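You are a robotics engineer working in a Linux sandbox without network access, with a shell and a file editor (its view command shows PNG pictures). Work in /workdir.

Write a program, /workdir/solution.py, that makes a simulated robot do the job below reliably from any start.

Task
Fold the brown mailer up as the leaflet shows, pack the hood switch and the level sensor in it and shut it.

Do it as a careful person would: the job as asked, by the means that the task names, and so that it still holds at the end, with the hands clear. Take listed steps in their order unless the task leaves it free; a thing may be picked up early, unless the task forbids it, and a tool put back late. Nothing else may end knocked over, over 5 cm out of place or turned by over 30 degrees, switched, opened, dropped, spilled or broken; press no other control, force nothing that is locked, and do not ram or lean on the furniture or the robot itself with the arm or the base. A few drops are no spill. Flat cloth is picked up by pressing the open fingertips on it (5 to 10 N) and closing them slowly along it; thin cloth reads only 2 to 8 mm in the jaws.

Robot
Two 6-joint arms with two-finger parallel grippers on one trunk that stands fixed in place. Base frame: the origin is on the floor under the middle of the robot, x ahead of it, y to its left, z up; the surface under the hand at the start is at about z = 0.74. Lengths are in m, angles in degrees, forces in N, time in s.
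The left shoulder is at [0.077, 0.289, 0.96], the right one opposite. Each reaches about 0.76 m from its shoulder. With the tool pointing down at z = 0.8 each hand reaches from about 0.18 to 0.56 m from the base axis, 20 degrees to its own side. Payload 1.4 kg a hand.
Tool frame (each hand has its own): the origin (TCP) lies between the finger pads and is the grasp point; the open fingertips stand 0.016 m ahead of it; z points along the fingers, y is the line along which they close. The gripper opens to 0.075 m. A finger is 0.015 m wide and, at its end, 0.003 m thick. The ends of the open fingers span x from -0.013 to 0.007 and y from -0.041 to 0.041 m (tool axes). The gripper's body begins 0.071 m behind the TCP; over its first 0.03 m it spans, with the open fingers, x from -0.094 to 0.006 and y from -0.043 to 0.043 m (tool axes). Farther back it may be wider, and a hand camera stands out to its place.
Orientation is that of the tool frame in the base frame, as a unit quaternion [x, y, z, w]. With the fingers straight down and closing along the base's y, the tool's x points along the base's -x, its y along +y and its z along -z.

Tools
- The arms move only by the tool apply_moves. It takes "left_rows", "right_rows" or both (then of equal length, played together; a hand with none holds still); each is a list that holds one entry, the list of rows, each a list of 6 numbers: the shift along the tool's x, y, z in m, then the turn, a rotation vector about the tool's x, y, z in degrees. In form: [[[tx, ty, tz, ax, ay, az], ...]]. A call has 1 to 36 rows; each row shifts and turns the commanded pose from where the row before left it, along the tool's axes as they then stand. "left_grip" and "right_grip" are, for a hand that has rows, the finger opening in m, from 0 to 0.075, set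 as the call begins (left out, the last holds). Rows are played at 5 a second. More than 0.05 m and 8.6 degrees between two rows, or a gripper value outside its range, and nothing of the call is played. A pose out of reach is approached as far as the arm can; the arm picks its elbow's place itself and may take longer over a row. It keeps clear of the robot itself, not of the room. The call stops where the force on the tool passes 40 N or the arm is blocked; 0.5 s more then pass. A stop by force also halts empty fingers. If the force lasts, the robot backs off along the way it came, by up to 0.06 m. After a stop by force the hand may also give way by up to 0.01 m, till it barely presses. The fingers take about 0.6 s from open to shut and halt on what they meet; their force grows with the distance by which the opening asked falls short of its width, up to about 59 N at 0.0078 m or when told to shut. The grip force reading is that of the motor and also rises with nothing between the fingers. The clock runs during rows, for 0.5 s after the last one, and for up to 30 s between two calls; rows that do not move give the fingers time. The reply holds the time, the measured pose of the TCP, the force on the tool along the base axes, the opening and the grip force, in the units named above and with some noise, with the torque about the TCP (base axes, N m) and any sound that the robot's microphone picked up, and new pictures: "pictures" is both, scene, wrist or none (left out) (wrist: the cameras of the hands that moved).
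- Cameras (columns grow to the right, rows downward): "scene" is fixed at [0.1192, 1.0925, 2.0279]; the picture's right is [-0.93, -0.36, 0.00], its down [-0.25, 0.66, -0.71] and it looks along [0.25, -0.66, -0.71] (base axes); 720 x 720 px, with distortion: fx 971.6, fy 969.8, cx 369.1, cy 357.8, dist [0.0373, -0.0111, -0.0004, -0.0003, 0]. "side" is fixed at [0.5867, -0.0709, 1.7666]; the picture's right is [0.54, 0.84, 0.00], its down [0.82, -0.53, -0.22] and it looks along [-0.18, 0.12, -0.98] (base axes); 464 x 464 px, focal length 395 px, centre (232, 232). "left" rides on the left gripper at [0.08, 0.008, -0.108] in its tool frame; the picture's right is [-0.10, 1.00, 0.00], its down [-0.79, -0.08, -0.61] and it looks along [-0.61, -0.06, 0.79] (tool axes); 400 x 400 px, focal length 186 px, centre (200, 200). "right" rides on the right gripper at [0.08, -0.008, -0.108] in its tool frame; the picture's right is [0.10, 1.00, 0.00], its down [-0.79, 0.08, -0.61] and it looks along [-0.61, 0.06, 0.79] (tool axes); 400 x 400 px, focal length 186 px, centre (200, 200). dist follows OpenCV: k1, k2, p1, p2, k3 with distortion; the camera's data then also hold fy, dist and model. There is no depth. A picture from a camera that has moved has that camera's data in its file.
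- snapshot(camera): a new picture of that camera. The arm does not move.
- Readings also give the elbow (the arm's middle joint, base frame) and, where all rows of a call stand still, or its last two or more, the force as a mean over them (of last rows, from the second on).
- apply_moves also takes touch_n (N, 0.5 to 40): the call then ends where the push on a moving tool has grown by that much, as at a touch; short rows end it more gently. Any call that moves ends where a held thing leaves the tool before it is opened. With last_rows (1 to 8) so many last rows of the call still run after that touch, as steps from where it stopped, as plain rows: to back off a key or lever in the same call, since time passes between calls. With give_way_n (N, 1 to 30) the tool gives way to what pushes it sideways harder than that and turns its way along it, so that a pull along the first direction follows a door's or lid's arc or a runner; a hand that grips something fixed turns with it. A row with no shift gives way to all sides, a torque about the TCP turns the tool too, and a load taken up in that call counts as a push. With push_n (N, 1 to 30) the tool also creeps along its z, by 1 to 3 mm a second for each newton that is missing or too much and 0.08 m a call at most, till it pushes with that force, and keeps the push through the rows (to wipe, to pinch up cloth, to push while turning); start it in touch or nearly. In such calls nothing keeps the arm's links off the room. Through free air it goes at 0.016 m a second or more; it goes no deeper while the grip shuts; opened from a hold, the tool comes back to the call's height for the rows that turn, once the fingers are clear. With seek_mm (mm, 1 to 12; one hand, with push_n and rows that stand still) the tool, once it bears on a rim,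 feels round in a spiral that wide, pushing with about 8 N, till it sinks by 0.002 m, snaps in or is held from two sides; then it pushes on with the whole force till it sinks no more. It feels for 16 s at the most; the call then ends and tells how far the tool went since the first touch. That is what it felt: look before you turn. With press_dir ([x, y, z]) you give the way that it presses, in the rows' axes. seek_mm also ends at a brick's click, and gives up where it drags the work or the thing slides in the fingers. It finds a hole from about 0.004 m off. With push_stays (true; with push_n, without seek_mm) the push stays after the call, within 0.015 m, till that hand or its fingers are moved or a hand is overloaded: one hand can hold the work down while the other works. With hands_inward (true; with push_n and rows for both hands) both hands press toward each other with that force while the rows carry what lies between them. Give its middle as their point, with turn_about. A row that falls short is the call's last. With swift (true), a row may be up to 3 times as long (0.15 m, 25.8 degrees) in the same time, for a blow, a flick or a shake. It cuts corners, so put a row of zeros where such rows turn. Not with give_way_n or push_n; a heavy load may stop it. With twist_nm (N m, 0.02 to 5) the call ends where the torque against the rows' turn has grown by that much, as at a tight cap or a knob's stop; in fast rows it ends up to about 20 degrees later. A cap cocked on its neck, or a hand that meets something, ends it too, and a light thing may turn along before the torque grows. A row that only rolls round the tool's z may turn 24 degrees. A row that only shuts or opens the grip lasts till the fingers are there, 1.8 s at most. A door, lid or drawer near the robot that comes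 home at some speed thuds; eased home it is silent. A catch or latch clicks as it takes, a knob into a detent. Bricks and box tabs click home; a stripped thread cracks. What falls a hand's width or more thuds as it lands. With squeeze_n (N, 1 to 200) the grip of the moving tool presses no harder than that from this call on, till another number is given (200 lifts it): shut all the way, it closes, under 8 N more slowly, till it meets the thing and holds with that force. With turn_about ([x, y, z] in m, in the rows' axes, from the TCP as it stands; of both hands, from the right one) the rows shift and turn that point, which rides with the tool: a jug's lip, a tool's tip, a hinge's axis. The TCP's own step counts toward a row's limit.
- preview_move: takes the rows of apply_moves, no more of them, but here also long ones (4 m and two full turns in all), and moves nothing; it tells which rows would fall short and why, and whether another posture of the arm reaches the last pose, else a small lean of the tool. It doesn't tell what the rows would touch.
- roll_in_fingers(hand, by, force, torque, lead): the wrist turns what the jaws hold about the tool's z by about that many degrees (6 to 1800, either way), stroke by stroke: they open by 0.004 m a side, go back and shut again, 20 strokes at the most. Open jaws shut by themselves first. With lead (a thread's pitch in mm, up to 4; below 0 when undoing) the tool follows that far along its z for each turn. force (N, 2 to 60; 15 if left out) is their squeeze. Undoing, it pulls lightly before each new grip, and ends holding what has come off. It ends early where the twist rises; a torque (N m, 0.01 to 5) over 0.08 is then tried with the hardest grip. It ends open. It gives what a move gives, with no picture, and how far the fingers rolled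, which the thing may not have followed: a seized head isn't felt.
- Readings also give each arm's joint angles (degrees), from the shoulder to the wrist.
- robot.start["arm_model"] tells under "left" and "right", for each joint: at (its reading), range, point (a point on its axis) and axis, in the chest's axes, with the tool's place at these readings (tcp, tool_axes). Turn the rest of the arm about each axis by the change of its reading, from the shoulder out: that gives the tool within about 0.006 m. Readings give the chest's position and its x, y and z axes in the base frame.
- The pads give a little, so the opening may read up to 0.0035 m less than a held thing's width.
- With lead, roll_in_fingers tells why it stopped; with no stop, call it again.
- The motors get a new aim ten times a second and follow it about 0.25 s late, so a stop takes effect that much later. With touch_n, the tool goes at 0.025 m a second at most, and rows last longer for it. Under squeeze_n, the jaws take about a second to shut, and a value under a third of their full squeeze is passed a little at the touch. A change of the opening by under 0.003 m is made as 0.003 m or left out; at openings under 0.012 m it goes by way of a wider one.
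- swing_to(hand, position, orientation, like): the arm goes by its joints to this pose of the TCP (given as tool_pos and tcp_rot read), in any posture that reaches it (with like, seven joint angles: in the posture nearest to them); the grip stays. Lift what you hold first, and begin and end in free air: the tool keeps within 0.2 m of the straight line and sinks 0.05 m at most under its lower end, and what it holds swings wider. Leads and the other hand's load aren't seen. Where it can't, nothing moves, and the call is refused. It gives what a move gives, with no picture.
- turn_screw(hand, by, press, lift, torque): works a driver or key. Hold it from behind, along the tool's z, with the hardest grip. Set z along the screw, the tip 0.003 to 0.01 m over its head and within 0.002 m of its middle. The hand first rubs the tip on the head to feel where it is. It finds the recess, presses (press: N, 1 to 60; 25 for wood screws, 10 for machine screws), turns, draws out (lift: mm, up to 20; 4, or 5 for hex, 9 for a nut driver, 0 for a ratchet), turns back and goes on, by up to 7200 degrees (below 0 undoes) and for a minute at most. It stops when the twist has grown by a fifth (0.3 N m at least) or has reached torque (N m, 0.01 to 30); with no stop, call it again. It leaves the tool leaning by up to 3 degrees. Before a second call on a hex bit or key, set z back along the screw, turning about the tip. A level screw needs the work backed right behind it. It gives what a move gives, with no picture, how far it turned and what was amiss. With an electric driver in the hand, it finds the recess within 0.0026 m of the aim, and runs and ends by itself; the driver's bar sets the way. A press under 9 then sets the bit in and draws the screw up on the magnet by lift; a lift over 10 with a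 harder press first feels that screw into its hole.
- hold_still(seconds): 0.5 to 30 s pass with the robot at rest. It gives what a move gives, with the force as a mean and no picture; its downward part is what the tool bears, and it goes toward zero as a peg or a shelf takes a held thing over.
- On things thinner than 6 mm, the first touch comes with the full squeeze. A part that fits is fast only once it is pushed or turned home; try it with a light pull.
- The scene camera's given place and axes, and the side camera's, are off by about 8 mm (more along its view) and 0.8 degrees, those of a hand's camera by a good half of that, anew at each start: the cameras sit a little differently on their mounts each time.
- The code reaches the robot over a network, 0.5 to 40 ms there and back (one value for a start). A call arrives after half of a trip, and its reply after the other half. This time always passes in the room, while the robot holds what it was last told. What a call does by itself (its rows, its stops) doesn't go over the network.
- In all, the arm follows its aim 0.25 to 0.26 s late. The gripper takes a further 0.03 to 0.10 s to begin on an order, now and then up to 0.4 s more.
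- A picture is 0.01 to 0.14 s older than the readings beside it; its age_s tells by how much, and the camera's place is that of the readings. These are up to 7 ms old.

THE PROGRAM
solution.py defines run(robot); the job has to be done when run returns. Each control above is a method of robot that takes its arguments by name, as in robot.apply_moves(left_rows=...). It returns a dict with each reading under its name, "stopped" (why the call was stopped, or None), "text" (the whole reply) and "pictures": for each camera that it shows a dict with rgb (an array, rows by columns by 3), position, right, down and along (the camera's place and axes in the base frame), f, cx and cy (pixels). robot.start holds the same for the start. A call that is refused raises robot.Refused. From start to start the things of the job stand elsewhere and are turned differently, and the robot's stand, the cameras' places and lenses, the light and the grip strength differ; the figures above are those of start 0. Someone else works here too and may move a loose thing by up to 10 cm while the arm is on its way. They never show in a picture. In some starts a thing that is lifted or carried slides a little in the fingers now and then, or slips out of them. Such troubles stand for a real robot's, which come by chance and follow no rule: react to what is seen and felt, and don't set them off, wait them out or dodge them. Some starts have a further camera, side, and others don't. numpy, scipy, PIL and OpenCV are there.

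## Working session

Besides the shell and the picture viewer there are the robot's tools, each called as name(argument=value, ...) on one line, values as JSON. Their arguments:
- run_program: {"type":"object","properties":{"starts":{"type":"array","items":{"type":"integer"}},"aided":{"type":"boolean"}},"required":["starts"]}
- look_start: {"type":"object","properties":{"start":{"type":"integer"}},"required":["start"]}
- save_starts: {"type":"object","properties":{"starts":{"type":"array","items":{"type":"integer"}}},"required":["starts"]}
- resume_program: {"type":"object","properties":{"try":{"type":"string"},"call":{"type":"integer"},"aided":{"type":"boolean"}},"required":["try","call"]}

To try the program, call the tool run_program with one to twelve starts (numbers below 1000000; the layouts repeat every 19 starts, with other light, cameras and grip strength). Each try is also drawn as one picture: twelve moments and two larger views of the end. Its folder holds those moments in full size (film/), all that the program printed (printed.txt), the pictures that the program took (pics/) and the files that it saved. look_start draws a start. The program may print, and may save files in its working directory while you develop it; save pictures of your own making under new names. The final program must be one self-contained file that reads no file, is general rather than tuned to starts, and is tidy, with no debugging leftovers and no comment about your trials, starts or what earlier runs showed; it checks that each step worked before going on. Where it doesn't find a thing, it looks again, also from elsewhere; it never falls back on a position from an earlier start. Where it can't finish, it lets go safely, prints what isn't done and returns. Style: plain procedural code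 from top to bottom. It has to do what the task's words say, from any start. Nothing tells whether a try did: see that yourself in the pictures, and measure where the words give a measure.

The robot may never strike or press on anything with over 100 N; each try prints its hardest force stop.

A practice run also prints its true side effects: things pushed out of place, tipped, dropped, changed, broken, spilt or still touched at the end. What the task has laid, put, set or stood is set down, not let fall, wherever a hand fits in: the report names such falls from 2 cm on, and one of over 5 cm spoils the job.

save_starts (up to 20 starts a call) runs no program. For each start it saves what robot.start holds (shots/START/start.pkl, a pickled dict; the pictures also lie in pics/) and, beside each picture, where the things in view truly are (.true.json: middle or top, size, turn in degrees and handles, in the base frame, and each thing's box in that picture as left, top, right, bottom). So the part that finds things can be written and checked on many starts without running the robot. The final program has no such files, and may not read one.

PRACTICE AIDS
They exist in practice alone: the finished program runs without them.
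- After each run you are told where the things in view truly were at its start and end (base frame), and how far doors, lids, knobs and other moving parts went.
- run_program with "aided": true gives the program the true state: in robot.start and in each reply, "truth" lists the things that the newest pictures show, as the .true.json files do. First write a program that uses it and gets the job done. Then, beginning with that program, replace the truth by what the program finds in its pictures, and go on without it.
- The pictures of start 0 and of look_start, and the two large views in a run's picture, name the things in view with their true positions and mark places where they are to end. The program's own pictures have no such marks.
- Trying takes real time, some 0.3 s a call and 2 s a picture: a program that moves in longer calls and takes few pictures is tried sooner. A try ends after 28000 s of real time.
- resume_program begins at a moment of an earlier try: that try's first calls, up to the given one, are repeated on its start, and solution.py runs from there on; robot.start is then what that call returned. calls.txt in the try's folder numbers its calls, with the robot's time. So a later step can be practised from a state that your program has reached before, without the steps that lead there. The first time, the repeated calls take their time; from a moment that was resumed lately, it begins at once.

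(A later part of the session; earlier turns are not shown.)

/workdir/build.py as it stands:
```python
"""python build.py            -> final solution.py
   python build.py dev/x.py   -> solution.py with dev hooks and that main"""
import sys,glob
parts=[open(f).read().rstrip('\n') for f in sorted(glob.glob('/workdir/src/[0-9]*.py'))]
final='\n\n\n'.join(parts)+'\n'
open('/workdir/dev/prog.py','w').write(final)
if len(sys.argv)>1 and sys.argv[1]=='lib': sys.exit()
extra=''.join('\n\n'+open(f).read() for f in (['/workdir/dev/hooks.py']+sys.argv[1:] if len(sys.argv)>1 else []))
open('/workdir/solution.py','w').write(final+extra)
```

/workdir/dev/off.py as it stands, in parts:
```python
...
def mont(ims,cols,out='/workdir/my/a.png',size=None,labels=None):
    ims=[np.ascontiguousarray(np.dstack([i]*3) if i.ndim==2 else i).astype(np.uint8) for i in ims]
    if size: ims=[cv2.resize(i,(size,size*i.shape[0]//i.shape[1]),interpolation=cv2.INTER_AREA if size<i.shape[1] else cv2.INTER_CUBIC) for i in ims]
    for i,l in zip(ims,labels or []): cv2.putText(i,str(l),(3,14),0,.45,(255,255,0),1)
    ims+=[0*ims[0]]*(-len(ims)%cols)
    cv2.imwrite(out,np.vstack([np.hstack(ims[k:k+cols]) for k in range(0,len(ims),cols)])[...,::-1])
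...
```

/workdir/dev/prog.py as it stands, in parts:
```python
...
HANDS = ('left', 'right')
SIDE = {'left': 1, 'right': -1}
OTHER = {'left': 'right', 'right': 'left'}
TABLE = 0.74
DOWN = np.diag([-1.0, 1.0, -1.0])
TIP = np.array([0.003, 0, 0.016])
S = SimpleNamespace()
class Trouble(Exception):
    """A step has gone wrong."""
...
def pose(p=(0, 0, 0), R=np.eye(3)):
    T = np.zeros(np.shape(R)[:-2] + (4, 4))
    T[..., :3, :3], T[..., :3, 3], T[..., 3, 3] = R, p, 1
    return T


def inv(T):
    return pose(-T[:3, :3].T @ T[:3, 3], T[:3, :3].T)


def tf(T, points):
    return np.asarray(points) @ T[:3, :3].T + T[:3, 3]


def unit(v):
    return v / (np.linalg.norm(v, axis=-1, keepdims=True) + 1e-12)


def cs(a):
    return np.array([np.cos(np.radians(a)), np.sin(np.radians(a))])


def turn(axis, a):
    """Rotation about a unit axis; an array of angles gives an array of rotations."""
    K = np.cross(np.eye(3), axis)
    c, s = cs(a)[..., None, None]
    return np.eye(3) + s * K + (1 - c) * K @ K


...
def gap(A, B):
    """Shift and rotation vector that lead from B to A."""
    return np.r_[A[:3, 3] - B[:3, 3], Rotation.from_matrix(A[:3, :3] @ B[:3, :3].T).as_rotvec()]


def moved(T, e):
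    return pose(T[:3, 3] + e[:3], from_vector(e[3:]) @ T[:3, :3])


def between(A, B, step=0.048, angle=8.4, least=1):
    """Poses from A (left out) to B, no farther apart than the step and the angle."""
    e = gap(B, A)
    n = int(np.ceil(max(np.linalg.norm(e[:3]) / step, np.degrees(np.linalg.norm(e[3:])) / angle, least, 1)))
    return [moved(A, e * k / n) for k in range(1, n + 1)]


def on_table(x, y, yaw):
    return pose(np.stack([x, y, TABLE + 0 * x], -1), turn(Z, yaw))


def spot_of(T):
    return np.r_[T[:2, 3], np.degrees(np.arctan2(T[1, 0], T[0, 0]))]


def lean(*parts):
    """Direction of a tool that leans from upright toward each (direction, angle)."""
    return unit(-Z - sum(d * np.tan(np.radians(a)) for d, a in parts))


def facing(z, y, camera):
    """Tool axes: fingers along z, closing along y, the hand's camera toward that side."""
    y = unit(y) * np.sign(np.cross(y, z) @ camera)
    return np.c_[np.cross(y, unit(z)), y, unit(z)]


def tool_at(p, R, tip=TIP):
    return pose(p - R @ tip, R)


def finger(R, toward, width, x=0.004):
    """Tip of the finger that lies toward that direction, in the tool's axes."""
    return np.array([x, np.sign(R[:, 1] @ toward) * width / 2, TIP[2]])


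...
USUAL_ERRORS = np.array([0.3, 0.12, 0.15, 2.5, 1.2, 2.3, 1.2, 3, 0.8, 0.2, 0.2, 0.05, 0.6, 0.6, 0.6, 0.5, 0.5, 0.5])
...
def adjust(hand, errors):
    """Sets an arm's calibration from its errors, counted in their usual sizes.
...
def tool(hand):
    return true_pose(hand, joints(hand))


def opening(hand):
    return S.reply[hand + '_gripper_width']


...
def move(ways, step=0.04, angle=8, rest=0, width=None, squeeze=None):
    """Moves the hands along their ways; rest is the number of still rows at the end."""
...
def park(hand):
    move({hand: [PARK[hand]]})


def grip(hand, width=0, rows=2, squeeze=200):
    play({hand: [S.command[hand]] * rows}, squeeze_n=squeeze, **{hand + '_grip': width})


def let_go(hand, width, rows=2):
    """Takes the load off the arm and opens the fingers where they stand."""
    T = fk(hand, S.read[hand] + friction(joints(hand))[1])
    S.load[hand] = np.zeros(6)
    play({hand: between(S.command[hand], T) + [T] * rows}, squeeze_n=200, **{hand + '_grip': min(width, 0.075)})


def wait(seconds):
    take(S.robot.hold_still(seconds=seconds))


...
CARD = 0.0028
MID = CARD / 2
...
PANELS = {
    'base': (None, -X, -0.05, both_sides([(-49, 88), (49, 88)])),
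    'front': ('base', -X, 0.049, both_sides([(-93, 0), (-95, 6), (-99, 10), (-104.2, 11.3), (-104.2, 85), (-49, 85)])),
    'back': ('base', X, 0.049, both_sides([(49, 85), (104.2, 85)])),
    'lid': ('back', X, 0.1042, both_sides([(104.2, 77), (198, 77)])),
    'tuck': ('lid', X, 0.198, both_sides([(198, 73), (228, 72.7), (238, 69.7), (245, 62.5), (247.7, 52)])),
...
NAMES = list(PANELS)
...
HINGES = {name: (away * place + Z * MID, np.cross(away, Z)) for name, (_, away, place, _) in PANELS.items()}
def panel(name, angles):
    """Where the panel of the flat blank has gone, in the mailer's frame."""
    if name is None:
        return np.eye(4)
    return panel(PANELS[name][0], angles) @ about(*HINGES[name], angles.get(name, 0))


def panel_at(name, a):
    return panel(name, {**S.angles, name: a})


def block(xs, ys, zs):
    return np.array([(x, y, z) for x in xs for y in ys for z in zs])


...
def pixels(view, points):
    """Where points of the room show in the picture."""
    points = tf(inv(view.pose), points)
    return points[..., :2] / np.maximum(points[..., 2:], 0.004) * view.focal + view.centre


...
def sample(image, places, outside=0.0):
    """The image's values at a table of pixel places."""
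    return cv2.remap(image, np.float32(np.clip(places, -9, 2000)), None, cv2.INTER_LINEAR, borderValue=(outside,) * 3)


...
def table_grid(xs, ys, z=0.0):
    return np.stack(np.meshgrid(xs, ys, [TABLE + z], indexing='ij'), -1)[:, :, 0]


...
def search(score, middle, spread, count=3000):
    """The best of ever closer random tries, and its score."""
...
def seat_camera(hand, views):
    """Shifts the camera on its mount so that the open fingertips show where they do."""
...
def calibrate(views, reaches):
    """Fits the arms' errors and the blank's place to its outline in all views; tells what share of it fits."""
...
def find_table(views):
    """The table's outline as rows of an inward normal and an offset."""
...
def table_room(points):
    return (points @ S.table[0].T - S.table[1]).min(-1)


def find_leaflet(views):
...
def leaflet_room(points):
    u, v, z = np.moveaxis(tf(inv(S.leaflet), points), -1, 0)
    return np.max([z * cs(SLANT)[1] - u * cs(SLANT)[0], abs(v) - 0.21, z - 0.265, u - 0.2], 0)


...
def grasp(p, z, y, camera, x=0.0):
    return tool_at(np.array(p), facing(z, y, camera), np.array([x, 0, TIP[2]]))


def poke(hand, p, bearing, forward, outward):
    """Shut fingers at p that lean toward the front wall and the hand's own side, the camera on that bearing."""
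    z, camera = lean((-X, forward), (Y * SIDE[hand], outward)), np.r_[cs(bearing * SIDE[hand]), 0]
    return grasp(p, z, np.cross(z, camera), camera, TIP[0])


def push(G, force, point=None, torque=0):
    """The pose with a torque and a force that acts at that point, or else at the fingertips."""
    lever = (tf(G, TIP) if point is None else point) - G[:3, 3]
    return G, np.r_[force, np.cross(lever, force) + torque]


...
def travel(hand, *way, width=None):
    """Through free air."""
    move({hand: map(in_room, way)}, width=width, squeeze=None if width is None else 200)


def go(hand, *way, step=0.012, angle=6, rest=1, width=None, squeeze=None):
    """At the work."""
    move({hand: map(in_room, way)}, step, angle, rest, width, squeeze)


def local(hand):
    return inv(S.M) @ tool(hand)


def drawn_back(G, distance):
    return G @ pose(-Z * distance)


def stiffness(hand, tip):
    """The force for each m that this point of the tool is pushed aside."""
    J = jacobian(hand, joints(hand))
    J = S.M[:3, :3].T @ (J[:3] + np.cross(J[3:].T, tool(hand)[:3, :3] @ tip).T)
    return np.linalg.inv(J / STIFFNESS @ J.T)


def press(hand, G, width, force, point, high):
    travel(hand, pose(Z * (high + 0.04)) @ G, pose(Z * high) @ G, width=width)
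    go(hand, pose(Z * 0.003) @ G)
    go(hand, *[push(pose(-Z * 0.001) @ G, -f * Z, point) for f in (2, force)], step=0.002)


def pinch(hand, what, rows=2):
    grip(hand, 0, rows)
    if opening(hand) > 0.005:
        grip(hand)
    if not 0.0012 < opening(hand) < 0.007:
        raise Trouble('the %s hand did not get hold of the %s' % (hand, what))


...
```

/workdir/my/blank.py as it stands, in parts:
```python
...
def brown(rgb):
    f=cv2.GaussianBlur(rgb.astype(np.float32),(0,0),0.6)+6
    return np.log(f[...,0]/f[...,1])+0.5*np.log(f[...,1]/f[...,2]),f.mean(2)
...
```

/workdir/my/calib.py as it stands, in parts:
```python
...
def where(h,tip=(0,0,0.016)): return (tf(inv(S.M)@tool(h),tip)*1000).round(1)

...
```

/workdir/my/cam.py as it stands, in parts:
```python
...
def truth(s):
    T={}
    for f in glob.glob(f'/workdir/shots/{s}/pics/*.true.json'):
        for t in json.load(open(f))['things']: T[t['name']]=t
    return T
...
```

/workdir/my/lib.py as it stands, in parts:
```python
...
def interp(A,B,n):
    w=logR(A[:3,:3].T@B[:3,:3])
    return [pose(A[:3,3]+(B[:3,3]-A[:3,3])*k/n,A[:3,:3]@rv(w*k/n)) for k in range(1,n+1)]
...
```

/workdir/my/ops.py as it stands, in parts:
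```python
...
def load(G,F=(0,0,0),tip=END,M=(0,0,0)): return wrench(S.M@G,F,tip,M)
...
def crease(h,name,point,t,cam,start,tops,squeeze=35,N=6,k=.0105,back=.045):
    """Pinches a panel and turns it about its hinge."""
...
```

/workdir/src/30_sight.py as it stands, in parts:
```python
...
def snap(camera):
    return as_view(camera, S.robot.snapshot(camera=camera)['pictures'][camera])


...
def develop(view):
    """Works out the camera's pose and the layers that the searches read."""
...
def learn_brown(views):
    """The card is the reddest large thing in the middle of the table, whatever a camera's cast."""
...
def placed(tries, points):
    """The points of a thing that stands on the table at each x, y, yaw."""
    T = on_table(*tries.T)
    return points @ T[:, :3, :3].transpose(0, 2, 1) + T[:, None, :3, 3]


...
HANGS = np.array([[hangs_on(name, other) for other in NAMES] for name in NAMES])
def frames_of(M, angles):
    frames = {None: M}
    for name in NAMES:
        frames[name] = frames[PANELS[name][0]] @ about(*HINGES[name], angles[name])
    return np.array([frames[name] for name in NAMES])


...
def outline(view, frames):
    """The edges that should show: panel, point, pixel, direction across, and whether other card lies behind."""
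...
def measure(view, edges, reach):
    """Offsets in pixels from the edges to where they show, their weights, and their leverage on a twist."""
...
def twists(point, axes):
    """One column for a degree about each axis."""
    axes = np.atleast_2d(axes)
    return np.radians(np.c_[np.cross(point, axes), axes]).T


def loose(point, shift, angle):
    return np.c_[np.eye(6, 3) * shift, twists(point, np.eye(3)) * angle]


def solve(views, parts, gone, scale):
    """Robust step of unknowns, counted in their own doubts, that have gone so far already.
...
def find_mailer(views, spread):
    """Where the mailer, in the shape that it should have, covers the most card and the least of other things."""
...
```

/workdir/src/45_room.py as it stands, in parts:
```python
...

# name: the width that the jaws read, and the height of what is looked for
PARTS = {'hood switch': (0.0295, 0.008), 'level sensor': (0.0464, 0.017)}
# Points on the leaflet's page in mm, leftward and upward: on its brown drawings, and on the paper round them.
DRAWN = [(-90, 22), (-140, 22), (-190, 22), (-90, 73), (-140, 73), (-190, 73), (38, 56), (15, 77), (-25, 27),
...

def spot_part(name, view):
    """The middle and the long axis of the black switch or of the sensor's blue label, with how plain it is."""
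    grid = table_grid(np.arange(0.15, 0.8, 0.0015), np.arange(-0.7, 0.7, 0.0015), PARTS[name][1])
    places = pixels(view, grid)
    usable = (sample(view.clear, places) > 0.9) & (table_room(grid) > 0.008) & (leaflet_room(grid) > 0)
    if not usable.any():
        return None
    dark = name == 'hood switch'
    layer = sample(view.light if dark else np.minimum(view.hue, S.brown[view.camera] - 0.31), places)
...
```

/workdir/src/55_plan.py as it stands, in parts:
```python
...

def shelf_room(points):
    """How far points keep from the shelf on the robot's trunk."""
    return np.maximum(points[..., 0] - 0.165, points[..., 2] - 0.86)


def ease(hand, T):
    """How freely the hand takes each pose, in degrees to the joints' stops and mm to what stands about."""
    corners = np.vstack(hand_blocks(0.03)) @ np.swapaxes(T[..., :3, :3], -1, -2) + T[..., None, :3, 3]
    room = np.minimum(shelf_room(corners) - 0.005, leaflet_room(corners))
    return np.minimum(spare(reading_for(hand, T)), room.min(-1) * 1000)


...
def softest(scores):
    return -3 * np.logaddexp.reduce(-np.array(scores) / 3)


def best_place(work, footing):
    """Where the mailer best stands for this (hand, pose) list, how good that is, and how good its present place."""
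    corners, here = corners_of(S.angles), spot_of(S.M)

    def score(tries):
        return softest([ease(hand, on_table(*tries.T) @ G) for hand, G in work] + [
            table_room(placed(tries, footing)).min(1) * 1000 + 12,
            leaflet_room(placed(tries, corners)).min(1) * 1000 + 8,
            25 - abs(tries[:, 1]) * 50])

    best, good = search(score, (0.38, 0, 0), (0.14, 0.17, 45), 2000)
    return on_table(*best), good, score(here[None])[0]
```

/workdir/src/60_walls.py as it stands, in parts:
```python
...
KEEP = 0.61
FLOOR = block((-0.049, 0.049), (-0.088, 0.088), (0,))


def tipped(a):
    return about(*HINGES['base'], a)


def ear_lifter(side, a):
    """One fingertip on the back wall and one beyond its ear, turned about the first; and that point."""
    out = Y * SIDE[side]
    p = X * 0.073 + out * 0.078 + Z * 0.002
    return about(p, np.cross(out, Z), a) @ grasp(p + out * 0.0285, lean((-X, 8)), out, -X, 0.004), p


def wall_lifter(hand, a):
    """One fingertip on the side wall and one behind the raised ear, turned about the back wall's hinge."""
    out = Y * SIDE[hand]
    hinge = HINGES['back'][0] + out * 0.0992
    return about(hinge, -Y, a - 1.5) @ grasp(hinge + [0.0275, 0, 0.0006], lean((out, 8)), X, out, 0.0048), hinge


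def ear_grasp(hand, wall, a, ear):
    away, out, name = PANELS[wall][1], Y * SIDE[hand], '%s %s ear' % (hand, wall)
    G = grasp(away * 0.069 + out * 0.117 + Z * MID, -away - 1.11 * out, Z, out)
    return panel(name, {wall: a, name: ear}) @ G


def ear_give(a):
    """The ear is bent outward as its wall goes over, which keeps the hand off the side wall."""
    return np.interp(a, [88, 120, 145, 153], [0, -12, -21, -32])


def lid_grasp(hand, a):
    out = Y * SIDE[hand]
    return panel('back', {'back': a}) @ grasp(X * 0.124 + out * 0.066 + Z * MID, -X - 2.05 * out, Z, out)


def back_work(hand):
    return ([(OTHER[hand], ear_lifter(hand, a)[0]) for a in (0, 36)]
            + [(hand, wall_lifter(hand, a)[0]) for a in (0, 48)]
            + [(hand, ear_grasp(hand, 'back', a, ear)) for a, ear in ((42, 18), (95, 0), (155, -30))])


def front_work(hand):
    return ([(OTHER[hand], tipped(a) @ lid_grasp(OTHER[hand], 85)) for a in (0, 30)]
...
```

```bash
cd /workdir && cat >> src/30_sight.py <<'EOF'


def fit(views, doubts, reaches):
    """Fits the mailer's place and hinges to its edges, within these doubts; tells what share of them fits."""
    sizes = np.r_[0.01, 0.01, 3, [doubts.get(name, 2) for name in NAMES]]
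    gone = np.zeros(len(sizes))
    for reach in reaches:
        frames, parts, used = frames_of(S.M, S.angles), [], []
        swings = [twists(tf(T, point), T[:3, :3] @ axis) for (point, axis), T in zip(HINGES.values(), frames)]
        moves = np.hstack([loose(S.M[:3, 3], 1, 1)[:, [0, 1, 5]]] + swings) * sizes
        for view in views:
            edges = outline(view, frames)
            if len(edges.panel):
                offset, weight, leverage = measure(view, edges, reach)
                follows = np.c_[np.ones((len(offset), 3)), HANGS[edges.panel]]
                parts.append((leverage @ moves * follows, offset, weight, leverage))
                used.append(view)
        if not used:
            return 0
        step, fits = solve(used, parts, gone, reach / 6)
        gone += step
        S.M = on_table(*(spot_of(S.M) + (step * sizes)[:3]))
        S.angles = {name: S.angles[name] + change for name, change in zip(NAMES, (step * sizes)[3:])}
    return fits.mean()
EOF
cat > src/52_look.py <<'EOF'
# ---------------------------------------------------------------- looking

def watch_pose(hand):
    return poke(hand, [-0.02, SIDE[hand] * 0.17, 0.16], 100, 5, 35)


def views_of(*free):
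    """Pictures of both hands, the free ones from beside the mailer."""
    if free:
        move({hand: [S.M @ watch_pose(hand)] for hand in free}, rest=2, width=0.075, squeeze=200)
    return [develop(snap(hand)) for hand in HANDS]


def look(*free, changed=()):
    views = views_of(*free)
    return fit(views, dict.fromkeys(changed, 10), (16, 11, 8, 5, 3, 3))


def aimed(hand, x, y, z, inward, forward):
    return pose([x, SIDE[hand] * y, z], turn(Z, -SIDE[hand] * inward) @ turn(Y, -forward) @ DOWN)


def tour(stations):
    """Pictures of both hands from each pair of poses."""
    views = []
    for poses in stations:
        move({hand: [T] for hand, T in zip(HANDS, poses)}, rest=2, width=0.075, squeeze=200)
        views += [snap(hand) for hand in HANDS]
    return views


def survey():
    """Finds the blank, the table and the leaflet, and learns how the arms and their cameras are off."""
    S.brown, S.angles, views = {}, dict.fromkeys(NAMES, 0.0), []
    for stations in (((0.26, 0.2, 0.98, 0, 0), (0.32, 0.16, 1.04, 0, 25), (0.31, 0.36, 1.0, -20, 18)),
                     ((0.33, 0.3, 1.0, 40, 10), (0.4, 0.2, 1.02, 20, 25))):
        views = learn_brown(views + tour([[aimed(hand, *station) for hand in HANDS] for station in stations]))
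        for hand in HANDS:
            adjust(hand, 0 * USUAL_ERRORS)
            seat_camera(hand, [develop(view) for view in views if view.camera == hand])
        S.M = on_table(0.36, 0.0, 0)
        S.M = find_mailer([develop(view) for view in views[:4] + views[6:]], (0.2, 0.3, 70))[0]
        share = calibrate(views, (45, 35, 25, 18, 12, 8, 5, 3))
        S.table = find_table([develop(view) for view in views])
        S.leaflet, plain = find_leaflet(views)
        if share > 0.7 and plain > 1.5:
            return views
    raise Trouble('the mailer and its leaflet were not found')


def calibrate_close():
    """Calibrates again in postures like those of the work."""
    stations = [[S.M @ poke(hand, [u, SIDE[hand] * v, z], *angles) for hand in HANDS] for u, v, z, *angles in (
        (0.02, 0.16, 0.11, 110, 0, 10), (0, 0.17, 0.14, 90, 0, 38), (-0.04, 0.14, 0.1, 135, 28, 38),
        (-0.06, 0.13, 0.13, 180, 28, 5), (-0.02, 0.12, 0.11, 210, 10, 35))]
    views = tour([poses for poses in stations if min(map(ease, HANDS, poses)) > 3])
    if calibrate(views, (20, 12, 8, 5, 3, 3)) < 0.7:
        raise Trouble('the flat mailer does not show clearly')
EOF
python - <<'EOF'
s=open('src/55_plan.py').read()
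s=s.replace('''        return softest([ease(hand, on_table(*tries.T) @ G) for hand, G in work] + [
            table_room(placed(tries, footing)).min(1) * 1000 + 12,
            leaflet_room(placed(tries, corners)).min(1) * 1000 + 8,
            25 - abs(tries[:, 1]) * 50])''','''        return softest(
            [ease(hand, on_table(*tries.T) @ G) for hand, G in work]
            + [leaflet_room(placed(here + part * (tries - here), corners)).min(1) * 1000 + 22 - 14 * part
               for part in (0.3, 0.65, 1)]
            + [table_room(placed(tries, FLOOR)).min(1) * 1000 + 12, 25 - abs(tries[:, 1]) * 50])''').replace('def best_place(work, footing)','def best_place(work)')
s=s.replace('def shelf_room','FLOOR = block((-0.049, 0.049), (-0.088, 0.088), (0,))\n\n\ndef shelf_room')
s+='''

def drag(target):
    """Slides the flat blank under the fingertips of both hands."""
    def spot(hand, M, u, z):
        return tool_at(tf(M, [u, 0.1 * SIDE[hand], CARD + z]), turn(Z, -60 * SIDE[hand]) @ turn(Y, -15) @ DOWN)

    start, end = S.M, moved(S.M, 1.1 * gap(target, S.M))
    u = max((0, 0.075, 0.15),
            key=lambda u: min([12] + [ease(hand, spot(hand, M, u, 0)) for hand in HANDS for M in (start, end)]))
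    move({hand: [spot(hand, start, u, z) for z in (0.09, 0.04)] for hand in HANDS}, width=0, squeeze=200)
    move({hand: [spot(hand, start, u, 0.003)] for hand in HANDS}, 0.012, rest=1)
    ways = {}
    for hand in HANDS:
        track = [spot(hand, M, u, -0.001) for M in [start] + between(start, end, 0.005, 3)]
        ways[hand] = [push(track[0], -f * Z) for f in (2, 4, 6, 8, 8)] + [
            push(B, 3.2 * unit((B - A)[:3, 3]) - 8 * Z) for A, B in zip(track, track[1:])]
    move(ways, rest=1)
    move({hand: [tool(hand), pose(Z * 0.05) @ tool(hand)] for hand in HANDS}, 0.03)
    S.M = target


def lay_out():
    """Brings the blank to where its back wall can be raised, and tells by which hand."""
    plans = {hand: best_place(back_work(hand)) for hand in HANDS}
    hand = max(HANDS, key=lambda hand: plans[hand][1] - 20 * np.linalg.norm(gap(plans[hand][0], S.M)[:3]))
    for _ in range(4):
        target, best, now = best_place(back_work(hand))
        if now > best - 2.5:
            break
        drag(target)
        look(*HANDS)
    return hand


def carry(hand, G, work):
    """The hand that holds the mailer at G sets it where the work is best done."""
    target, best, now = best_place(work)
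    if now < best - 2:
        move({hand: [pose(Z * 0.002) @ tool(hand), target @ pose(Z * 0.002) @ G, target @ G]}, 0.015, 4, 1)
        S.M = target
'''
open('src/55_plan.py','w').write(s)
s=open('src/60_walls.py').read().replace('FLOOR = block((-0.049, 0.049), (-0.088, 0.088), (0,))\n','')
s+='''

def lift_ear(side):
    """Catches the edge of the flat back ear with the far hand and bends it up a little."""
    hand, out = OTHER[side], Y * SIDE[side]
    G, p = ear_lifter(side, -2)

    def lifting(a):
        return push(ear_lifter(side, a)[0], -24 * Z - 5 * out, p, np.cross(out, Z) * np.clip(a / 100, 0, 0.1))

    press(hand, G, 0.057, 24, p, 0.02)
    go(hand, lifting(-2), rest=4, width=0.02, squeeze=11)
    go(hand, *map(lifting, np.linspace(3, 36, 8)), angle=1.8, rest=0)
    let_go(hand, opening(hand) + 0.016)
    go(hand, pose(Z * 0.015 + out * 0.004) @ ear_lifter(side, 29)[0], pose(Z * 0.06) @ ear_lifter(side, 12)[0],
       step=0.025, rest=0)
    S.angles[side + ' back ear'] = 18


def lift_back(hand):
    """Levers the back wall through the first stiffness of its crease, by the rear edge of the raised ear."""
    G, hinge = wall_lifter(hand, 0)

    def lifting(a, torque):
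        return push(wall_lifter(hand, a)[0], -10 * Z, hinge, -Y * torque)

    press(hand, G, 0.059, 4, hinge, 0.035)
    grip(hand, 0.02, 3, 25)
    go(hand, *[lifting(a, min(0.38, a * 0.032)) for a in range(0, 49, 6)], angle=3.1, rest=0)
    wait(4)
    go(hand, lifting(25, 0), angle=4)
    let_go(hand, 0.06)
    go(hand, drawn_back(local(hand), 0.05), step=0.025, rest=0)
    S.angles['back'] = 22


def pinch_ear(hand, wall, start, tilt, width):
    """Takes the ear by its faces, the hand turned as if the wall had risen to the start angle."""
    ear = S.angles['%s %s ear' % (hand, wall)]
    G = tipped(tilt) @ ear_grasp(hand, wall, start - tilt, ear)
    G[:3, 3] += ((tipped(tilt) @ ear_grasp(hand, wall, S.angles[wall], ear))[:3, 3] - G[:3, 3]) * (1 if tilt else 0.5)
    travel(hand, pose(Z * 0.04) @ drawn_back(G, 0.07), drawn_back(G, 0.045), width=width)
    go(hand, G)
    pinch(hand, wall + ' ear')


def bend(hand, wall, start, top, tilt):
    """Bends the wall by its ear far past upright, since the card springs back, and eases it back again."""
    name, away = '%s %s ear' % (hand, wall), PANELS[wall][1]
    first, ear, rest = S.angles[wall], S.angles[name], KEEP * (top - 10)
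    hinge, axis = HINGES[wall][0] + Y * SIDE[hand] * 0.085, HINGES[wall][1]

    def bent(a, ear, tilt, torque):
        down = 7 * min(1, torque / 0.3) * (1 - tilt / 45) + max(0, torque - 0.38) * 25
        return push(tipped(tilt) @ ear_grasp(hand, wall, a - tilt, ear), -down * Z, hinge, axis * torque)

    def need(a):
        return np.clip(0.03 * (a - first), 0, 0.38) + np.interp(a, [134, 146], [0, 0.2])

    def rising(a):
        return bent(a, ear_give(a) + np.interp(a, [start, max(100, start + 5)], [ear, 0]),
                    np.interp(a, [start, start + 22], [tilt, 0]), need(a))

    go(hand, *map(rising, np.linspace(start, top, 28)), step=0.025, rest=3)
    aim = top
    for _ in range(3):
        face = local(hand)[:3, 1] * ear_grasp(hand, wall, 0, 0)[2, 1]
        short = top - np.degrees(np.arctan2(-face @ away, face[2])) % 360
        if short < 1:
            break
        aim += min(short, 5)
        go(hand, rising(aim), rest=3)
    wait(5)
    go(hand, *[bent(a, min(-8, ear_give(a)), 0, need(top) * (a - rest) / (top - rest))
               for a in np.linspace(top, rest, 9)[1:]], step=0.025, angle=8)
    let_go(hand, 0.028)
    go(hand, drawn_back(local(hand), 0.04), pose(Z * 0.03) @ drawn_back(local(hand), 0.08), step=0.025, rest=0)
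    S.angles.update({wall: rest, name: -5, 'base': 0})


def hold_lid(hand):
    G, out = lid_grasp(hand, S.angles['back']), Y * SIDE[hand]
    travel(hand, pose(out * 0.09 + Z * 0.03) @ G, width=0.06)
    go(hand, pose(out * 0.06 + Z * 0.01) @ G, G, step=0.015)
    pinch(hand, 'lid', 3)


def lid_borne(hand, force, a):
    """The hand on the lid sets the back wall to that angle and bears the mailer down."""
    return push(lid_grasp(hand, a), -force * (Z + X / 9), np.array([0.049, SIDE[hand] * 0.035, 0.067]))


def leave_lid(hand):
    go(hand, lid_grasp(hand, 89))
    let_go(hand, 0.05)
    go(hand, pose(Y * SIDE[hand] * 0.1 + Z * 0.03) @ local(hand), step=0.025, rest=0)


def raise_back(hand):
    ear = hand + ' back ear'
    park(hand)
    lift_ear(hand)
    travel(OTHER[hand], watch_pose(OTHER[hand]))
    look(*HANDS, changed=[ear])
    if S.angles[ear] < 8:
        raise Trouble('ear')
    lift_back(hand)
    look(hand, changed=['back', ear])
    if S.angles['back'] < 12:
        raise Trouble('back')
    pinch_ear(hand, 'back', 42, 0, 0.034)
    bend(hand, 'back', 42, 151, 0)
    S.angles[hand + ' wing'] = -18
    look(hand, changed=['back', ear, hand + ' wing'])


def raise_front(hand):
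    holder = OTHER[hand]
    hold_lid(holder)
    back = S.angles['back']
    carry(holder, lid_grasp(holder, back), front_work(hand))
    go(holder, lid_borne(holder, 8, back + 2))
    look(hand)

    def tipping(a):
        return push(tipped(a) @ lid_grasp(holder, back), -3 * Z, X * 0.049)

    go(holder, *map(tipping, (0, 10, 20, 30)), step=0.025, angle=5)
    S.angles['base'] = 30
    look(changed=['base'])
    pinch_ear(hand, 'front', 48, S.angles['base'], 0.05)
    go(holder, tipping(20), tipping(10), lid_borne(holder, 14, back + 2), step=0.025)
    bend(hand, 'front', 48, 151, S.angles['base'])
    look(hand, changed=['front', hand + ' front ear'])
'''
open('src/60_walls.py','w').write(s)
EOF
cat > src/65_sides.py <<'EOF'
# ---------------------------------------------------------------- the ears and the side walls

def ear_pusher(hand, wall, a):
    """The fingertips on the outer face of an ear that is folded so far, and the way that they push."""
    B = panel('%s %s ear' % (hand, wall), {wall: min(S.angles[wall], 89), '%s %s ear' % (hand, wall): a})
    if wall == 'front':
        p = [-0.063, SIDE[hand] * 0.121, -0.003]
        stance = [np.interp(a, [0, 60, 110, 165], angles)
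                  for angles in ((245, 215, 210, 210), (35, 22, 15, -3), (28, 39, 45, 45))]
    else:
        p = [np.interp(a, [60, 140], [0.072, 0.066]), SIDE[hand] * 0.117, -0.003]
        stance = 225, np.interp(a, [0, 110], [7, 40]), 48
    return poke(hand, tf(B, p), *stance), B[:3, 2]


def side_pose(hand, v, z, outward, forward=38, width=0.0):
    """The tip of the inner finger at that distance from the middle and that height."""
    R = turn(X, -SIDE[hand] * outward) @ turn(Y, -forward) @ DOWN
    return tool_at(np.array([-0.003, SIDE[hand] * v, z]), R, TIP - Y * SIDE[hand] * width / 2)


def side_work(hand):
    return ([(OTHER[hand], lid_grasp(OTHER[hand], 90))]
            + [(hand, ear_pusher(hand, wall, a)[0]) for wall in ('front', 'back') for a in (-25, 60, 110, 165)]
            + [(hand, side_pose(hand, *place)) for place in ((0.22, 0.007, 60, 15), (0.133, 0.08, 43), (0.085, 0.01, 0))])


def fold_ear(hand, wall, top=165):
    """Pushes the ear inward, nearly flat against its wall, so that it stays at a right angle."""
    name = '%s %s ear' % (hand, wall)
    first = S.angles[name]

    def pushing(a, share=1):
        G, way = ear_pusher(hand, wall, a)
        return push(G, way * share * np.clip(0.2 * (a - first), 0, 2.2))

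    G = ear_pusher(hand, wall, first - 25)[0]
    off = unit(Y * SIDE[hand] + Z * (wall == 'front' or first > 30))
    travel(hand, pose(off * 0.05 + Z * 0.05) @ G, width=0)
    go(hand, pose(off * 0.035) @ G, G, step=0.015, rest=0)
    go(hand, *map(pushing, np.linspace(first - 15, top, 15)), step=0.007, rest=10)
    G = ear_pusher(hand, wall, 75)[0]
    go(hand, *[pushing(a, (a - 85) / (top - 85)) for a in np.linspace(top, 85, 5)[1:]], G, drawn_back(G, 0.08),
       step=0.02, rest=0)
    S.angles[name] = 92


def fold_ears(hand):
    holder = OTHER[hand]
    carry(holder, lid_grasp(holder, 89), side_work(hand))
    go(holder, lid_borne(holder, 12, 89))
    look(hand)
    for wall in ('front', 'back'):
        fold_ear(hand, wall)
        look(hand, changed=['%s %s ear' % (hand, wall)])


def get_under_side(hand):
    """The other hand lifts the mailer and sets the side wall down on this hand's fingertips."""
    holder, out = OTHER[hand], Y * SIDE[hand]
    H, G = lid_grasp(holder, S.angles['back'] - 4), side_pose(hand, 0.18, 0.007, 60, 15)
    go(holder, H, pose(Z * 0.025) @ H, step=0.01)
    travel(hand, pose(out * 0.05 + Z * 0.05) @ G, width=0)
    go(hand, pose(out * 0.04 + Z * 0.002) @ G, G, step=0.015)
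    go(holder, H, lid_borne(holder, 3, 90), lid_borne(holder, 18, 92), step=0.01)


def roll_side(hand):
    """Raises the side wall and rolls its top and inner wall over the ears and down."""
    def pushing(v, z, outward, forward, width, force, a):
        return push(side_pose(hand, v, z, outward, forward, width), turn(X, SIDE[hand] * a) @ Z * force,
                    np.array([-0.003, SIDE[hand] * v, z]))

    for angles, width in (((15, 30, 45), 0), ((65, 78, 90), 0.052)):
        go(hand, *[pushing(*([0.0882, MID] + 0.09 * cs(a)), np.interp(a, [20, 90], [60, 30]),
                           np.interp(a, [10, 60], [15, 38]), width, 1, a) for a in angles], rest=0, width=width)
    go(hand, *[pushing(*([0.085, 0.057] + np.interp(a, [0, 60, 90, 120], [0.034, 0.028, 0.028, 0.033]) * cs(90 + a)),
                       max(0, 30 - a / 3), 38, 0.052, 2.5, min(180, 90 + a)) for a in range(15, 121, 15)],
       step=0.008, rest=0)
    for width, z in ((0.038, 0.028), (0.028, 0.022), (0.019, 0.022), (0.0105, 0.025)):
        go(hand, pushing(0.0905 - width, z, 0, 38, width, 1.5, 180), step=0.008, rest=2, width=width)
    S.angles.update({hand + ' ' + part: 90 for part in ('outer', 'top', 'inner', 'front ear', 'back ear')})


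def lock_side(hand):
    """Pinches the doubled wall and strokes it downward until its tab clicks into the base."""
    before = S.clicks
    for squeeze in (9, 14, 20):
        grip(hand, 0, 2, squeeze)
        go(hand, *[push(side_pose(hand, 0.0847, z, 0), -Z * squeeze * share)
                   for z, share in ((0.022, 0.7), (0.016, 1.4), (0.01, 1.4))], step=0.004)
        if S.clicks > before:
            break
        let_go(hand, 0.016)
        go(hand, side_pose(hand, 0.083, 0.026, 0), step=0.008)
    let_go(hand, 0.03)
    go(hand, side_pose(hand, 0.088, 0.02, 10), side_pose(hand, 0.088, 0.065, 15), side_pose(hand, 0.12, 0.1, 20, 30),
       step=0.03, rest=0)


def fold_side(hand):
    before = S.clicks
    get_under_side(hand)
    look()
    roll_side(hand)
    lock_side(hand)
    look(hand)
    if S.clicks == before:
        raise Trouble('side')
EOF
cat > src/75_lid.py <<'EOF'
# ---------------------------------------------------------------- the lid

def side_grasp(hand):
    return grasp([-0.025, SIDE[hand] * 0.0847, 0.043], lean((-X, 48)), Y, -X, TIP[0])


def side_borne(hand, force):
    return push(side_grasp(hand), -force * Z, np.array([-0.015, SIDE[hand] * 0.055, 0]))


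def hold_side(hand):
    G = side_grasp(hand)
    travel(hand, pose(Z * 0.06 + Y * SIDE[hand] * 0.05) @ G, pose(Z * 0.04) @ G, width=0.034)
    go(hand, G)
    grip(hand, 0, 3, 30)


def leave_side(hand):
    G = side_grasp(hand)
    let_go(hand, 0.026)
    go(hand, pose(Z * 0.035 - X * 0.008) @ G, pose(Z * 0.06 + Y * SIDE[hand] * 0.12 - X * 0.01) @ G, step=0.025, rest=0)


def over_lid(hand, outward):
    """Tool axes on the flat blank that point from the tuck flap to the base and close across the card."""
    return facing(-X - Y * SIDE[hand] * np.tan(np.radians(outward)), Z, Y * SIDE[hand])


def flap_grasp(hand, name, a):
    u, v, outward = (0.214, 0.025, 38) if name == 'tuck' else (0.15, 0.094, 55)
    return panel_at(name, a) @ tool_at(np.array([u, SIDE[hand] * v, MID]), over_lid(hand, outward), TIP * Z)


def astride(hand, name, beyond, inside, width):
    """The open jaws over a flap's hinge, the front fingertip so far beyond it and inside the lid; and that tip."""
    tuck = name == 'tuck'
    R = over_lid(hand, 38 if tuck else 74)
    tip = finger(R, Z, width, 0.004 * tuck)
    hinge = HINGES[name][0] + (Y * SIDE[hand] * 0.03 if tuck else X * 0.15)
    return panel('lid', S.angles) @ tool_at(hinge + PANELS[name][1] * beyond + Z * inside, R, tip), tip


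def on_flap(hand, name, a, radius, width=0.046):
    """The front fingertip on the outer face of a flap that is folded so far."""
    c, s = cs(a)
    return astride(hand, name, radius * c + 0.0015 * s, radius * s - 0.0045 * max(c, 0), width)


def ridge_pose(hand, a, width, lag):
    """The jaws over the tuck flap's hinge, the rear fingertip on the lid, the tool turned less than the lid."""
    L = panel_at('lid', a)
    R = turn(Y, lag) @ L[:3, :3] @ over_lid(hand, 38)
    tip = finger(R, -L[:3, 2], width)
    return tool_at(tf(L, [0.182, SIDE[hand] * 0.03, 0]), R, tip), tip


def flap_work(hand, name):
    return [(hand, flap_grasp(hand, name, a)) for a in (0, 55)] + [
        (hand, on_flap(hand, name, a, 0.04)[0]) for a in (0, 170)]


def shut_work(hand):
    return [(hand, ridge_pose(hand, a, 0.03, lag)[0]) for a, lag in ((0, 0), (35, 0), (70, 35), (90, 90))]


def crack(hand, name):
    """Takes the flap by its faces and bends it through the first stiffness of its crease."""
    first = S.angles[name]
    G = flap_grasp(hand, name, first)
    torque = panel('lid', S.angles)[:3, :3] @ HINGES[name][1] * (0.18 if name == 'tuck' else 0.1)
    travel(hand, pose(Y * SIDE[hand] * 0.04) @ drawn_back(G, 0.07), drawn_back(G, 0.055), width=0.04)
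    go(hand, G, step=0.015)
    pinch(hand, name)
    go(hand, *[push(flap_grasp(hand, name, a), 0 * Z, torque=torque) for a in np.linspace(first, 55, 10)[1:]], angle=8)
    go(hand, *[flap_grasp(hand, name, a) for a in (47, 38, 30)], angle=8.4, rest=0)
    let_go(hand, 0.025, 1)
    go(hand, drawn_back(flap_grasp(hand, name, 30), 0.06), step=0.025, rest=0)
    S.angles[name] = 26


def sweep(hand, name, radius, force):
    """Folds the flap past a right angle with the front fingertip, pushing harder wherever that falls behind."""
    first, extra = S.angles[name], np.zeros(3)
    travel(hand, on_flap(hand, name, first, 0.07)[0], on_flap(hand, name, first - 18, 0.066)[0], width=0.046)
    go(hand, *[on_flap(hand, name, first - a, radius)[0] for a in (22, 3)], rest=0)
    for a in np.arange(118, first + 10, -18)[::-1]:
        G, tip = on_flap(hand, name, a, radius)
        way = panel_at(name, a)[:3, 2]
        go(hand, push(G, way * np.interp(a, [35, 60], [0, force]) + extra, tf(G, tip)), step=0.008)
        extra += 0.6 * stiffness(hand, tip) @ (tf(G, tip) - tf(local(hand), tip))


def fold_tuck(hand):
    """The tuck flap is creased only a little: its spring is what keeps the lid shut."""
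    sweep(hand, 'tuck', 0.038, 3)
    G = astride(hand, 'tuck', 0.06, 0.02, 0.046)[0]
    go(hand, *[on_flap(hand, 'tuck', a, 0.038)[0] for a in (90, 60)], G, pose(Y * SIDE[hand] * 0.13) @ G,
       step=0.02, rest=0)
    S.angles['tuck'] = 65


def fold_wing(hand, nip=0.011):
    """Sweeps the wing in and nips it nearly flat against the lid, so that it stays at a right angle."""
    name = hand + ' wing'
    sweep(hand, name, 0.034, 2.2)
    for deep, width, force in ((0.02, 0.034, 1.5), (0.023, 0.025, 1.1), (0.025, 0.016, 0.7), (0.025, nip, 0)):
        G, tip = astride(hand, name, -deep, width - 0.003, width)
        go(hand, push(G, -Y * SIDE[hand] * force, tf(G, tip)), step=0.008, width=width)
    wait(0.5)
    go(hand, *[astride(hand, name, *place)[0]
               for place in ((-0.022, 0.03, 0.04), (-0.01, 0.05, 0.062), (0.035, 0.05, 0.062))], rest=0, width=0.062)
    S.angles[name] = 90


def shut_lid(hand):
    """One finger keeps the tuck flap folded under while the other brings the lid down."""
    lid, tuck, gape = S.angles['lid'], S.angles['tuck'], 0.029

    def folding(a):
        G, tip = on_flap(hand, 'tuck', a, 0.031, 0.044)
        return push(G, -Z * np.interp(a, [tuck, 115], [0, 0.7]), tf(G, tip))

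    def closing(a, width, lag, down, forward=0):
        G, tip = ridge_pose(hand, a, width, lag)
        return push(G, -Z * down - X * forward, tf(G, tip * [1, min(1, a / 30 - 1), 1]))

    G = folding(tuck - 12)[0]
    travel(hand, pose(Y * SIDE[hand] * 0.05 + Z * 0.04) @ G, pose(Z * 0.025) @ G, width=0.044)
    go(hand, G, *map(folding, np.linspace(tuck, 115, 5)), step=0.008)
    go(hand, closing(lid, gape, 0, 1), rest=2, width=gape)
    go(hand, *[closing(a, gape, 0, 1, f) for a, f in ((5, 1), (10, 2), (15, 2), (18, 1), (20, 0.3))], step=0.008)
    leave_side(OTHER[hand])
    for part in ((25, 30, 35, 40), (48, 55), (62, 70)):
        go(hand, *[closing(a, gape, max(0, a - 38), 1.2) for a in part], step=0.008)
    for a, lag, down in ((74, 50, 1.5), (82, 72, 2), (90, 90, 3), (90, 90, 7), (90, 90, 14)):
        go(hand, closing(a, 0.042, lag, down), step=0.006, rest=2, width=0.042)
    wait(5)
    G = ridge_pose(hand, 88, 0.042, 88)[0]
    go(hand, G, pose(Z * 0.01) @ G, pose(Z * 0.06) @ G)
    S.angles.update(lid=89, tuck=91)
EOF
```

```text
(no output)
```

```bash
cd /workdir && cat > /tmp/c.py <<'EOF'
exec(open('/workdir/dev/off.py').read())
ims=[];ims2=[]
for s in range(19,29):
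    V=views(f'076_start{s}');vars(S).update(pickle.load(open(f'/tmp/S{s}.pkl','rb')));V=[develop(v) for v in V]
    for name,L in(('hood switch',ims),('level sensor',ims2)):
        t=V[-1].truth[name];T=on_table(*t['centre'][:2],t['yaw']);g=tf(T,table_grid(np.arange(-.05,.05,.001),np.arange(-.05,.05,.001),.012)-Z*TABLE)
        c=sorted([(np.linalg.norm(v.pose[:3,3]-T[:3,3]),i) for i,v in enumerate(V) if sample(v.clear,pixels(v,g)).mean()>.95])
        for d,i in (c+c)[:2]: L.append(sample(V[i].rgb,pixels(V[i],g)))
mont(ims+ims2,10)
EOF
python /tmp/c.py
```

```text
(no output)
```

View /workdir/my/a.png

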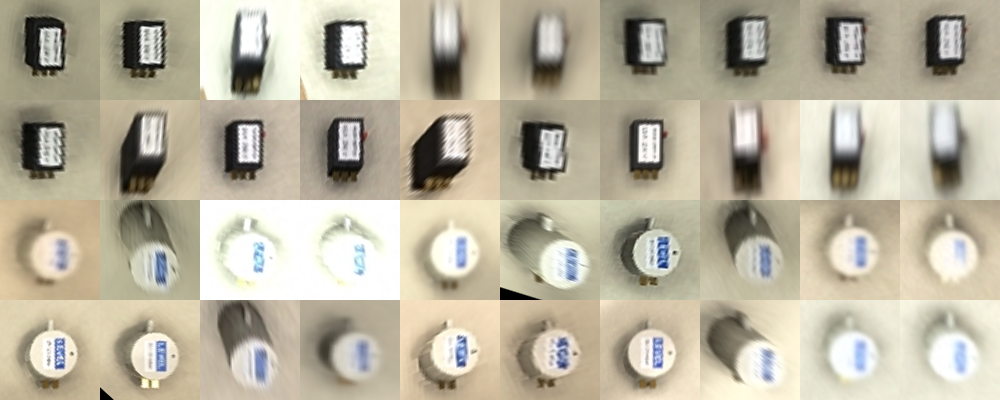

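```bash
cd /workdir && python - <<'EOF'
s=open('src/45_room.py').read()
s=s[:s.index('def spot_part')]+'''def ring(length, width):
    """Points round a rectangle on top of a part."""
    steps, ends = np.linspace(-0.5, 0.5, 7), (-0.5, 0.5)
    return np.vstack([block(steps, ends, (1,)), block(ends, steps[1::2], (1,))]) * [length, width, 0.016]


def spot_part(name, view):
    """How plainly and where the switch's black-framed label or the sensor's blue bar shows."""
    grid = table_grid(np.arange(0.12, 0.8, 0.003), np.arange(-0.7, 0.7, 0.003), 0.016)
    places = pixels(view, grid)
    usable = (sample(view.clear, places) > 0.9) & (table_room(grid) > 0.008) & (leaflet_room(grid) > 0)
    dark = name == 'hood switch'
    layer = view.light if dark else 2.5 * np.minimum(view.hue, S.brown[view.camera] - 0.4)
    if not dark:
        layer = np.where(view.light > np.median(view.light) - 0.6, layer, layer.max())
    seen = sample(layer, places)
    seen[~usable] = np.median(np.r_[seen[usable], 0])
    mark = cv2.GaussianBlur(seen, (0, 0), 10) - cv2.GaussianBlur(seen, (0, 0), 4 if dark else 2)
    mark *= cv2.erode(np.uint8(usable), np.ones((13, 13)))
    if mark.max() <= 0:
        return 0, None

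    def contrast(tries):
        def level(length, width):
            return sample(layer, pixels(view, placed(tries, ring(length, width)))).mean(1)

        if dark:
            return np.minimum(level(0.03, 0.014), level(0.075, 0.06) + 0.3) - level(0.043, 0.026)
        return level(0.034, 0.018) - level(0.021, 0.006)

    best, plain = search(contrast, np.r_[grid.reshape(-1, 3)[mark.argmax(), :2], 0], (0.03, 0.03, 100), 1500)
    return plain, on_table(*best)
'''
s=s.replace('''# name: the width that the jaws read, and the height of what is looked for
PARTS = {'hood switch': (0.0295, 0.008), 'level sensor': (0.0464, 0.017)}
''','')
open('src/45_room.py','w').write(s)
EOF
cat > /tmp/t6.py <<'EOF'
exec(open('/workdir/dev/off.py').read())
for s in range(19,29):
    V=views(f'076_start{s}');vars(S).update(pickle.load(open(f'/tmp/S{s}.pkl','rb')));V=[develop(v) for v in V];t1=time.time()
    for name in('hood switch','level sensor'):
        t=V[-1].truth[name];T=on_table(*t['centre'][:2],t['yaw']);out=[];bad=0
        for i,v in enumerate(V[:6]):
            r=spot_part(name,v)
            if r[0]>0:
                e=spot_of(inv(T)@r[1])
                if np.hypot(*e[:2])>.015: bad=max(bad,r[0])
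                else: out.append('%.1f(%.0f %.0f %.0f)'%(r[0],e[0]*1000,e[1]*1000,(e[2]+90)%180-90))
        print(s,name[0],'bad %.2f'%bad,*out)
print((time.time()-t1)/12)
EOF
python /tmp/t6.py
```

```text
19 h bad 0.68 0.9(-4 -8 7) 0.7(-8 -2 4) 1.3(-5 -4 1) 1.4(-6 -4 -1)
19 l bad 0.23 0.6(3 6 -0) 0.5(4 7 -1)
20 h bad 0.65 0.9(-4 -5 -0) 0.7(1 -4 -1) 0.6(-6 -8 -9)
20 l bad 0.21 0.7(6 6 -1)
21 h bad 0.49 0.9(-1 -4 -1) 0.5(2 -5 -4)
21 l bad 0.21 0.8(5 9 -0) 0.8(5 9 -1)
22 h bad 0.69 1.0(-8 -3 2) 1.0(-7 -5 -1)
22 l bad 0.17 0.6(4 11 6) 1.2(3 10 1) 1.5(2 9 -0)
23 h bad 0.75 1.2(-9 -4 2)
23 l bad 0.28 0.4(-1 8 9) 0.8(1 8 1)
24 h bad 0.66 0.8(1 -7 -2) 1.2(-3 -6 4)
24 l bad 0.24 1.3(7 8 -1) 1.2(5 8 -0)
25 h bad 0.31 1.1(-2 -4 -1) 1.3(-5 -4 0) 1.2(-4 -5 0)
25 l bad 0.17 0.4(3 6 3) 0.7(5 7 7) 0.5(5 8 2) 0.5(2 7 -1)
26 h bad 0.83 0.7(-1 -5 17) 1.0(-3 -6 0)
26 l bad 0.19 0.7(9 9 -0) 0.8(5 7 -3) 0.7(5 6 0) 1.0(5 8 -2) 1.0(4 8 -5)
27 h bad 0.66
27 l bad 0.16 0.8(5 6 -0) 0.5(4 5 2) 1.2(5 6 -1)
28 h bad 0.65 0.7(-6 -8 4)
28 l bad 0.13 0.6(2 8 1) 0.8(5 7 2) 0.6(3 8 -0)
0.01999489466349284
```

```bash
cd /workdir && python - <<'EOF'
s=open('src/45_room.py').read()
s=s.replace('''        def level(length, width):
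            return sample(layer, pixels(view, placed(tries, ring(length, width)))).mean(1)

        if dark:
            return np.minimum(level(0.03, 0.014), level(0.075, 0.06) + 0.3) - level(0.043, 0.026)
''','''        def level(length, width, caution=0):
            values = sample(layer, pixels(view, placed(tries, ring(length, width))))
            return values.mean(1) + caution * values.std(1)

        if dark:
            return np.minimum(level(0.029, 0.013, -1), level(0.08, 0.065) + 0.1) - level(0.044, 0.027, 0.6)
''').replace('np.ones((13, 13))','np.ones((11, 11))')
open('src/45_room.py','w').write(s)
EOF
python /tmp/t6.py | grep ' h '
```

```text
19 h bad 0.03 0.4(-5 -5 1) 0.2(-9 -1 3) 0.9(-5 -4 1) 1.0(-6 -4 -1)
20 h bad 0.09 0.3(-3 -5 6) 0.4(-2 -3 -3)
21 h bad 0.03 0.5(-1 -4 -0) 0.2(-2 -4 -2)
22 h bad 0.27 0.6(-8 -3 3) 0.6(-8 -5 2)
23 h bad 0.04 0.9(-8 -4 -0)
24 h bad 0.00 0.5(0 -7 -2) 0.0(0 -2 -33) 0.8(-4 -6 3)
25 h bad 0.12 1.0(-4 -4 -0) 0.9(-4 -5 -1)
26 h bad 0.14 0.7(-3 -5 1)
27 h bad 0.18
28 h bad 0.00 0.3(-6 -5 0)
```

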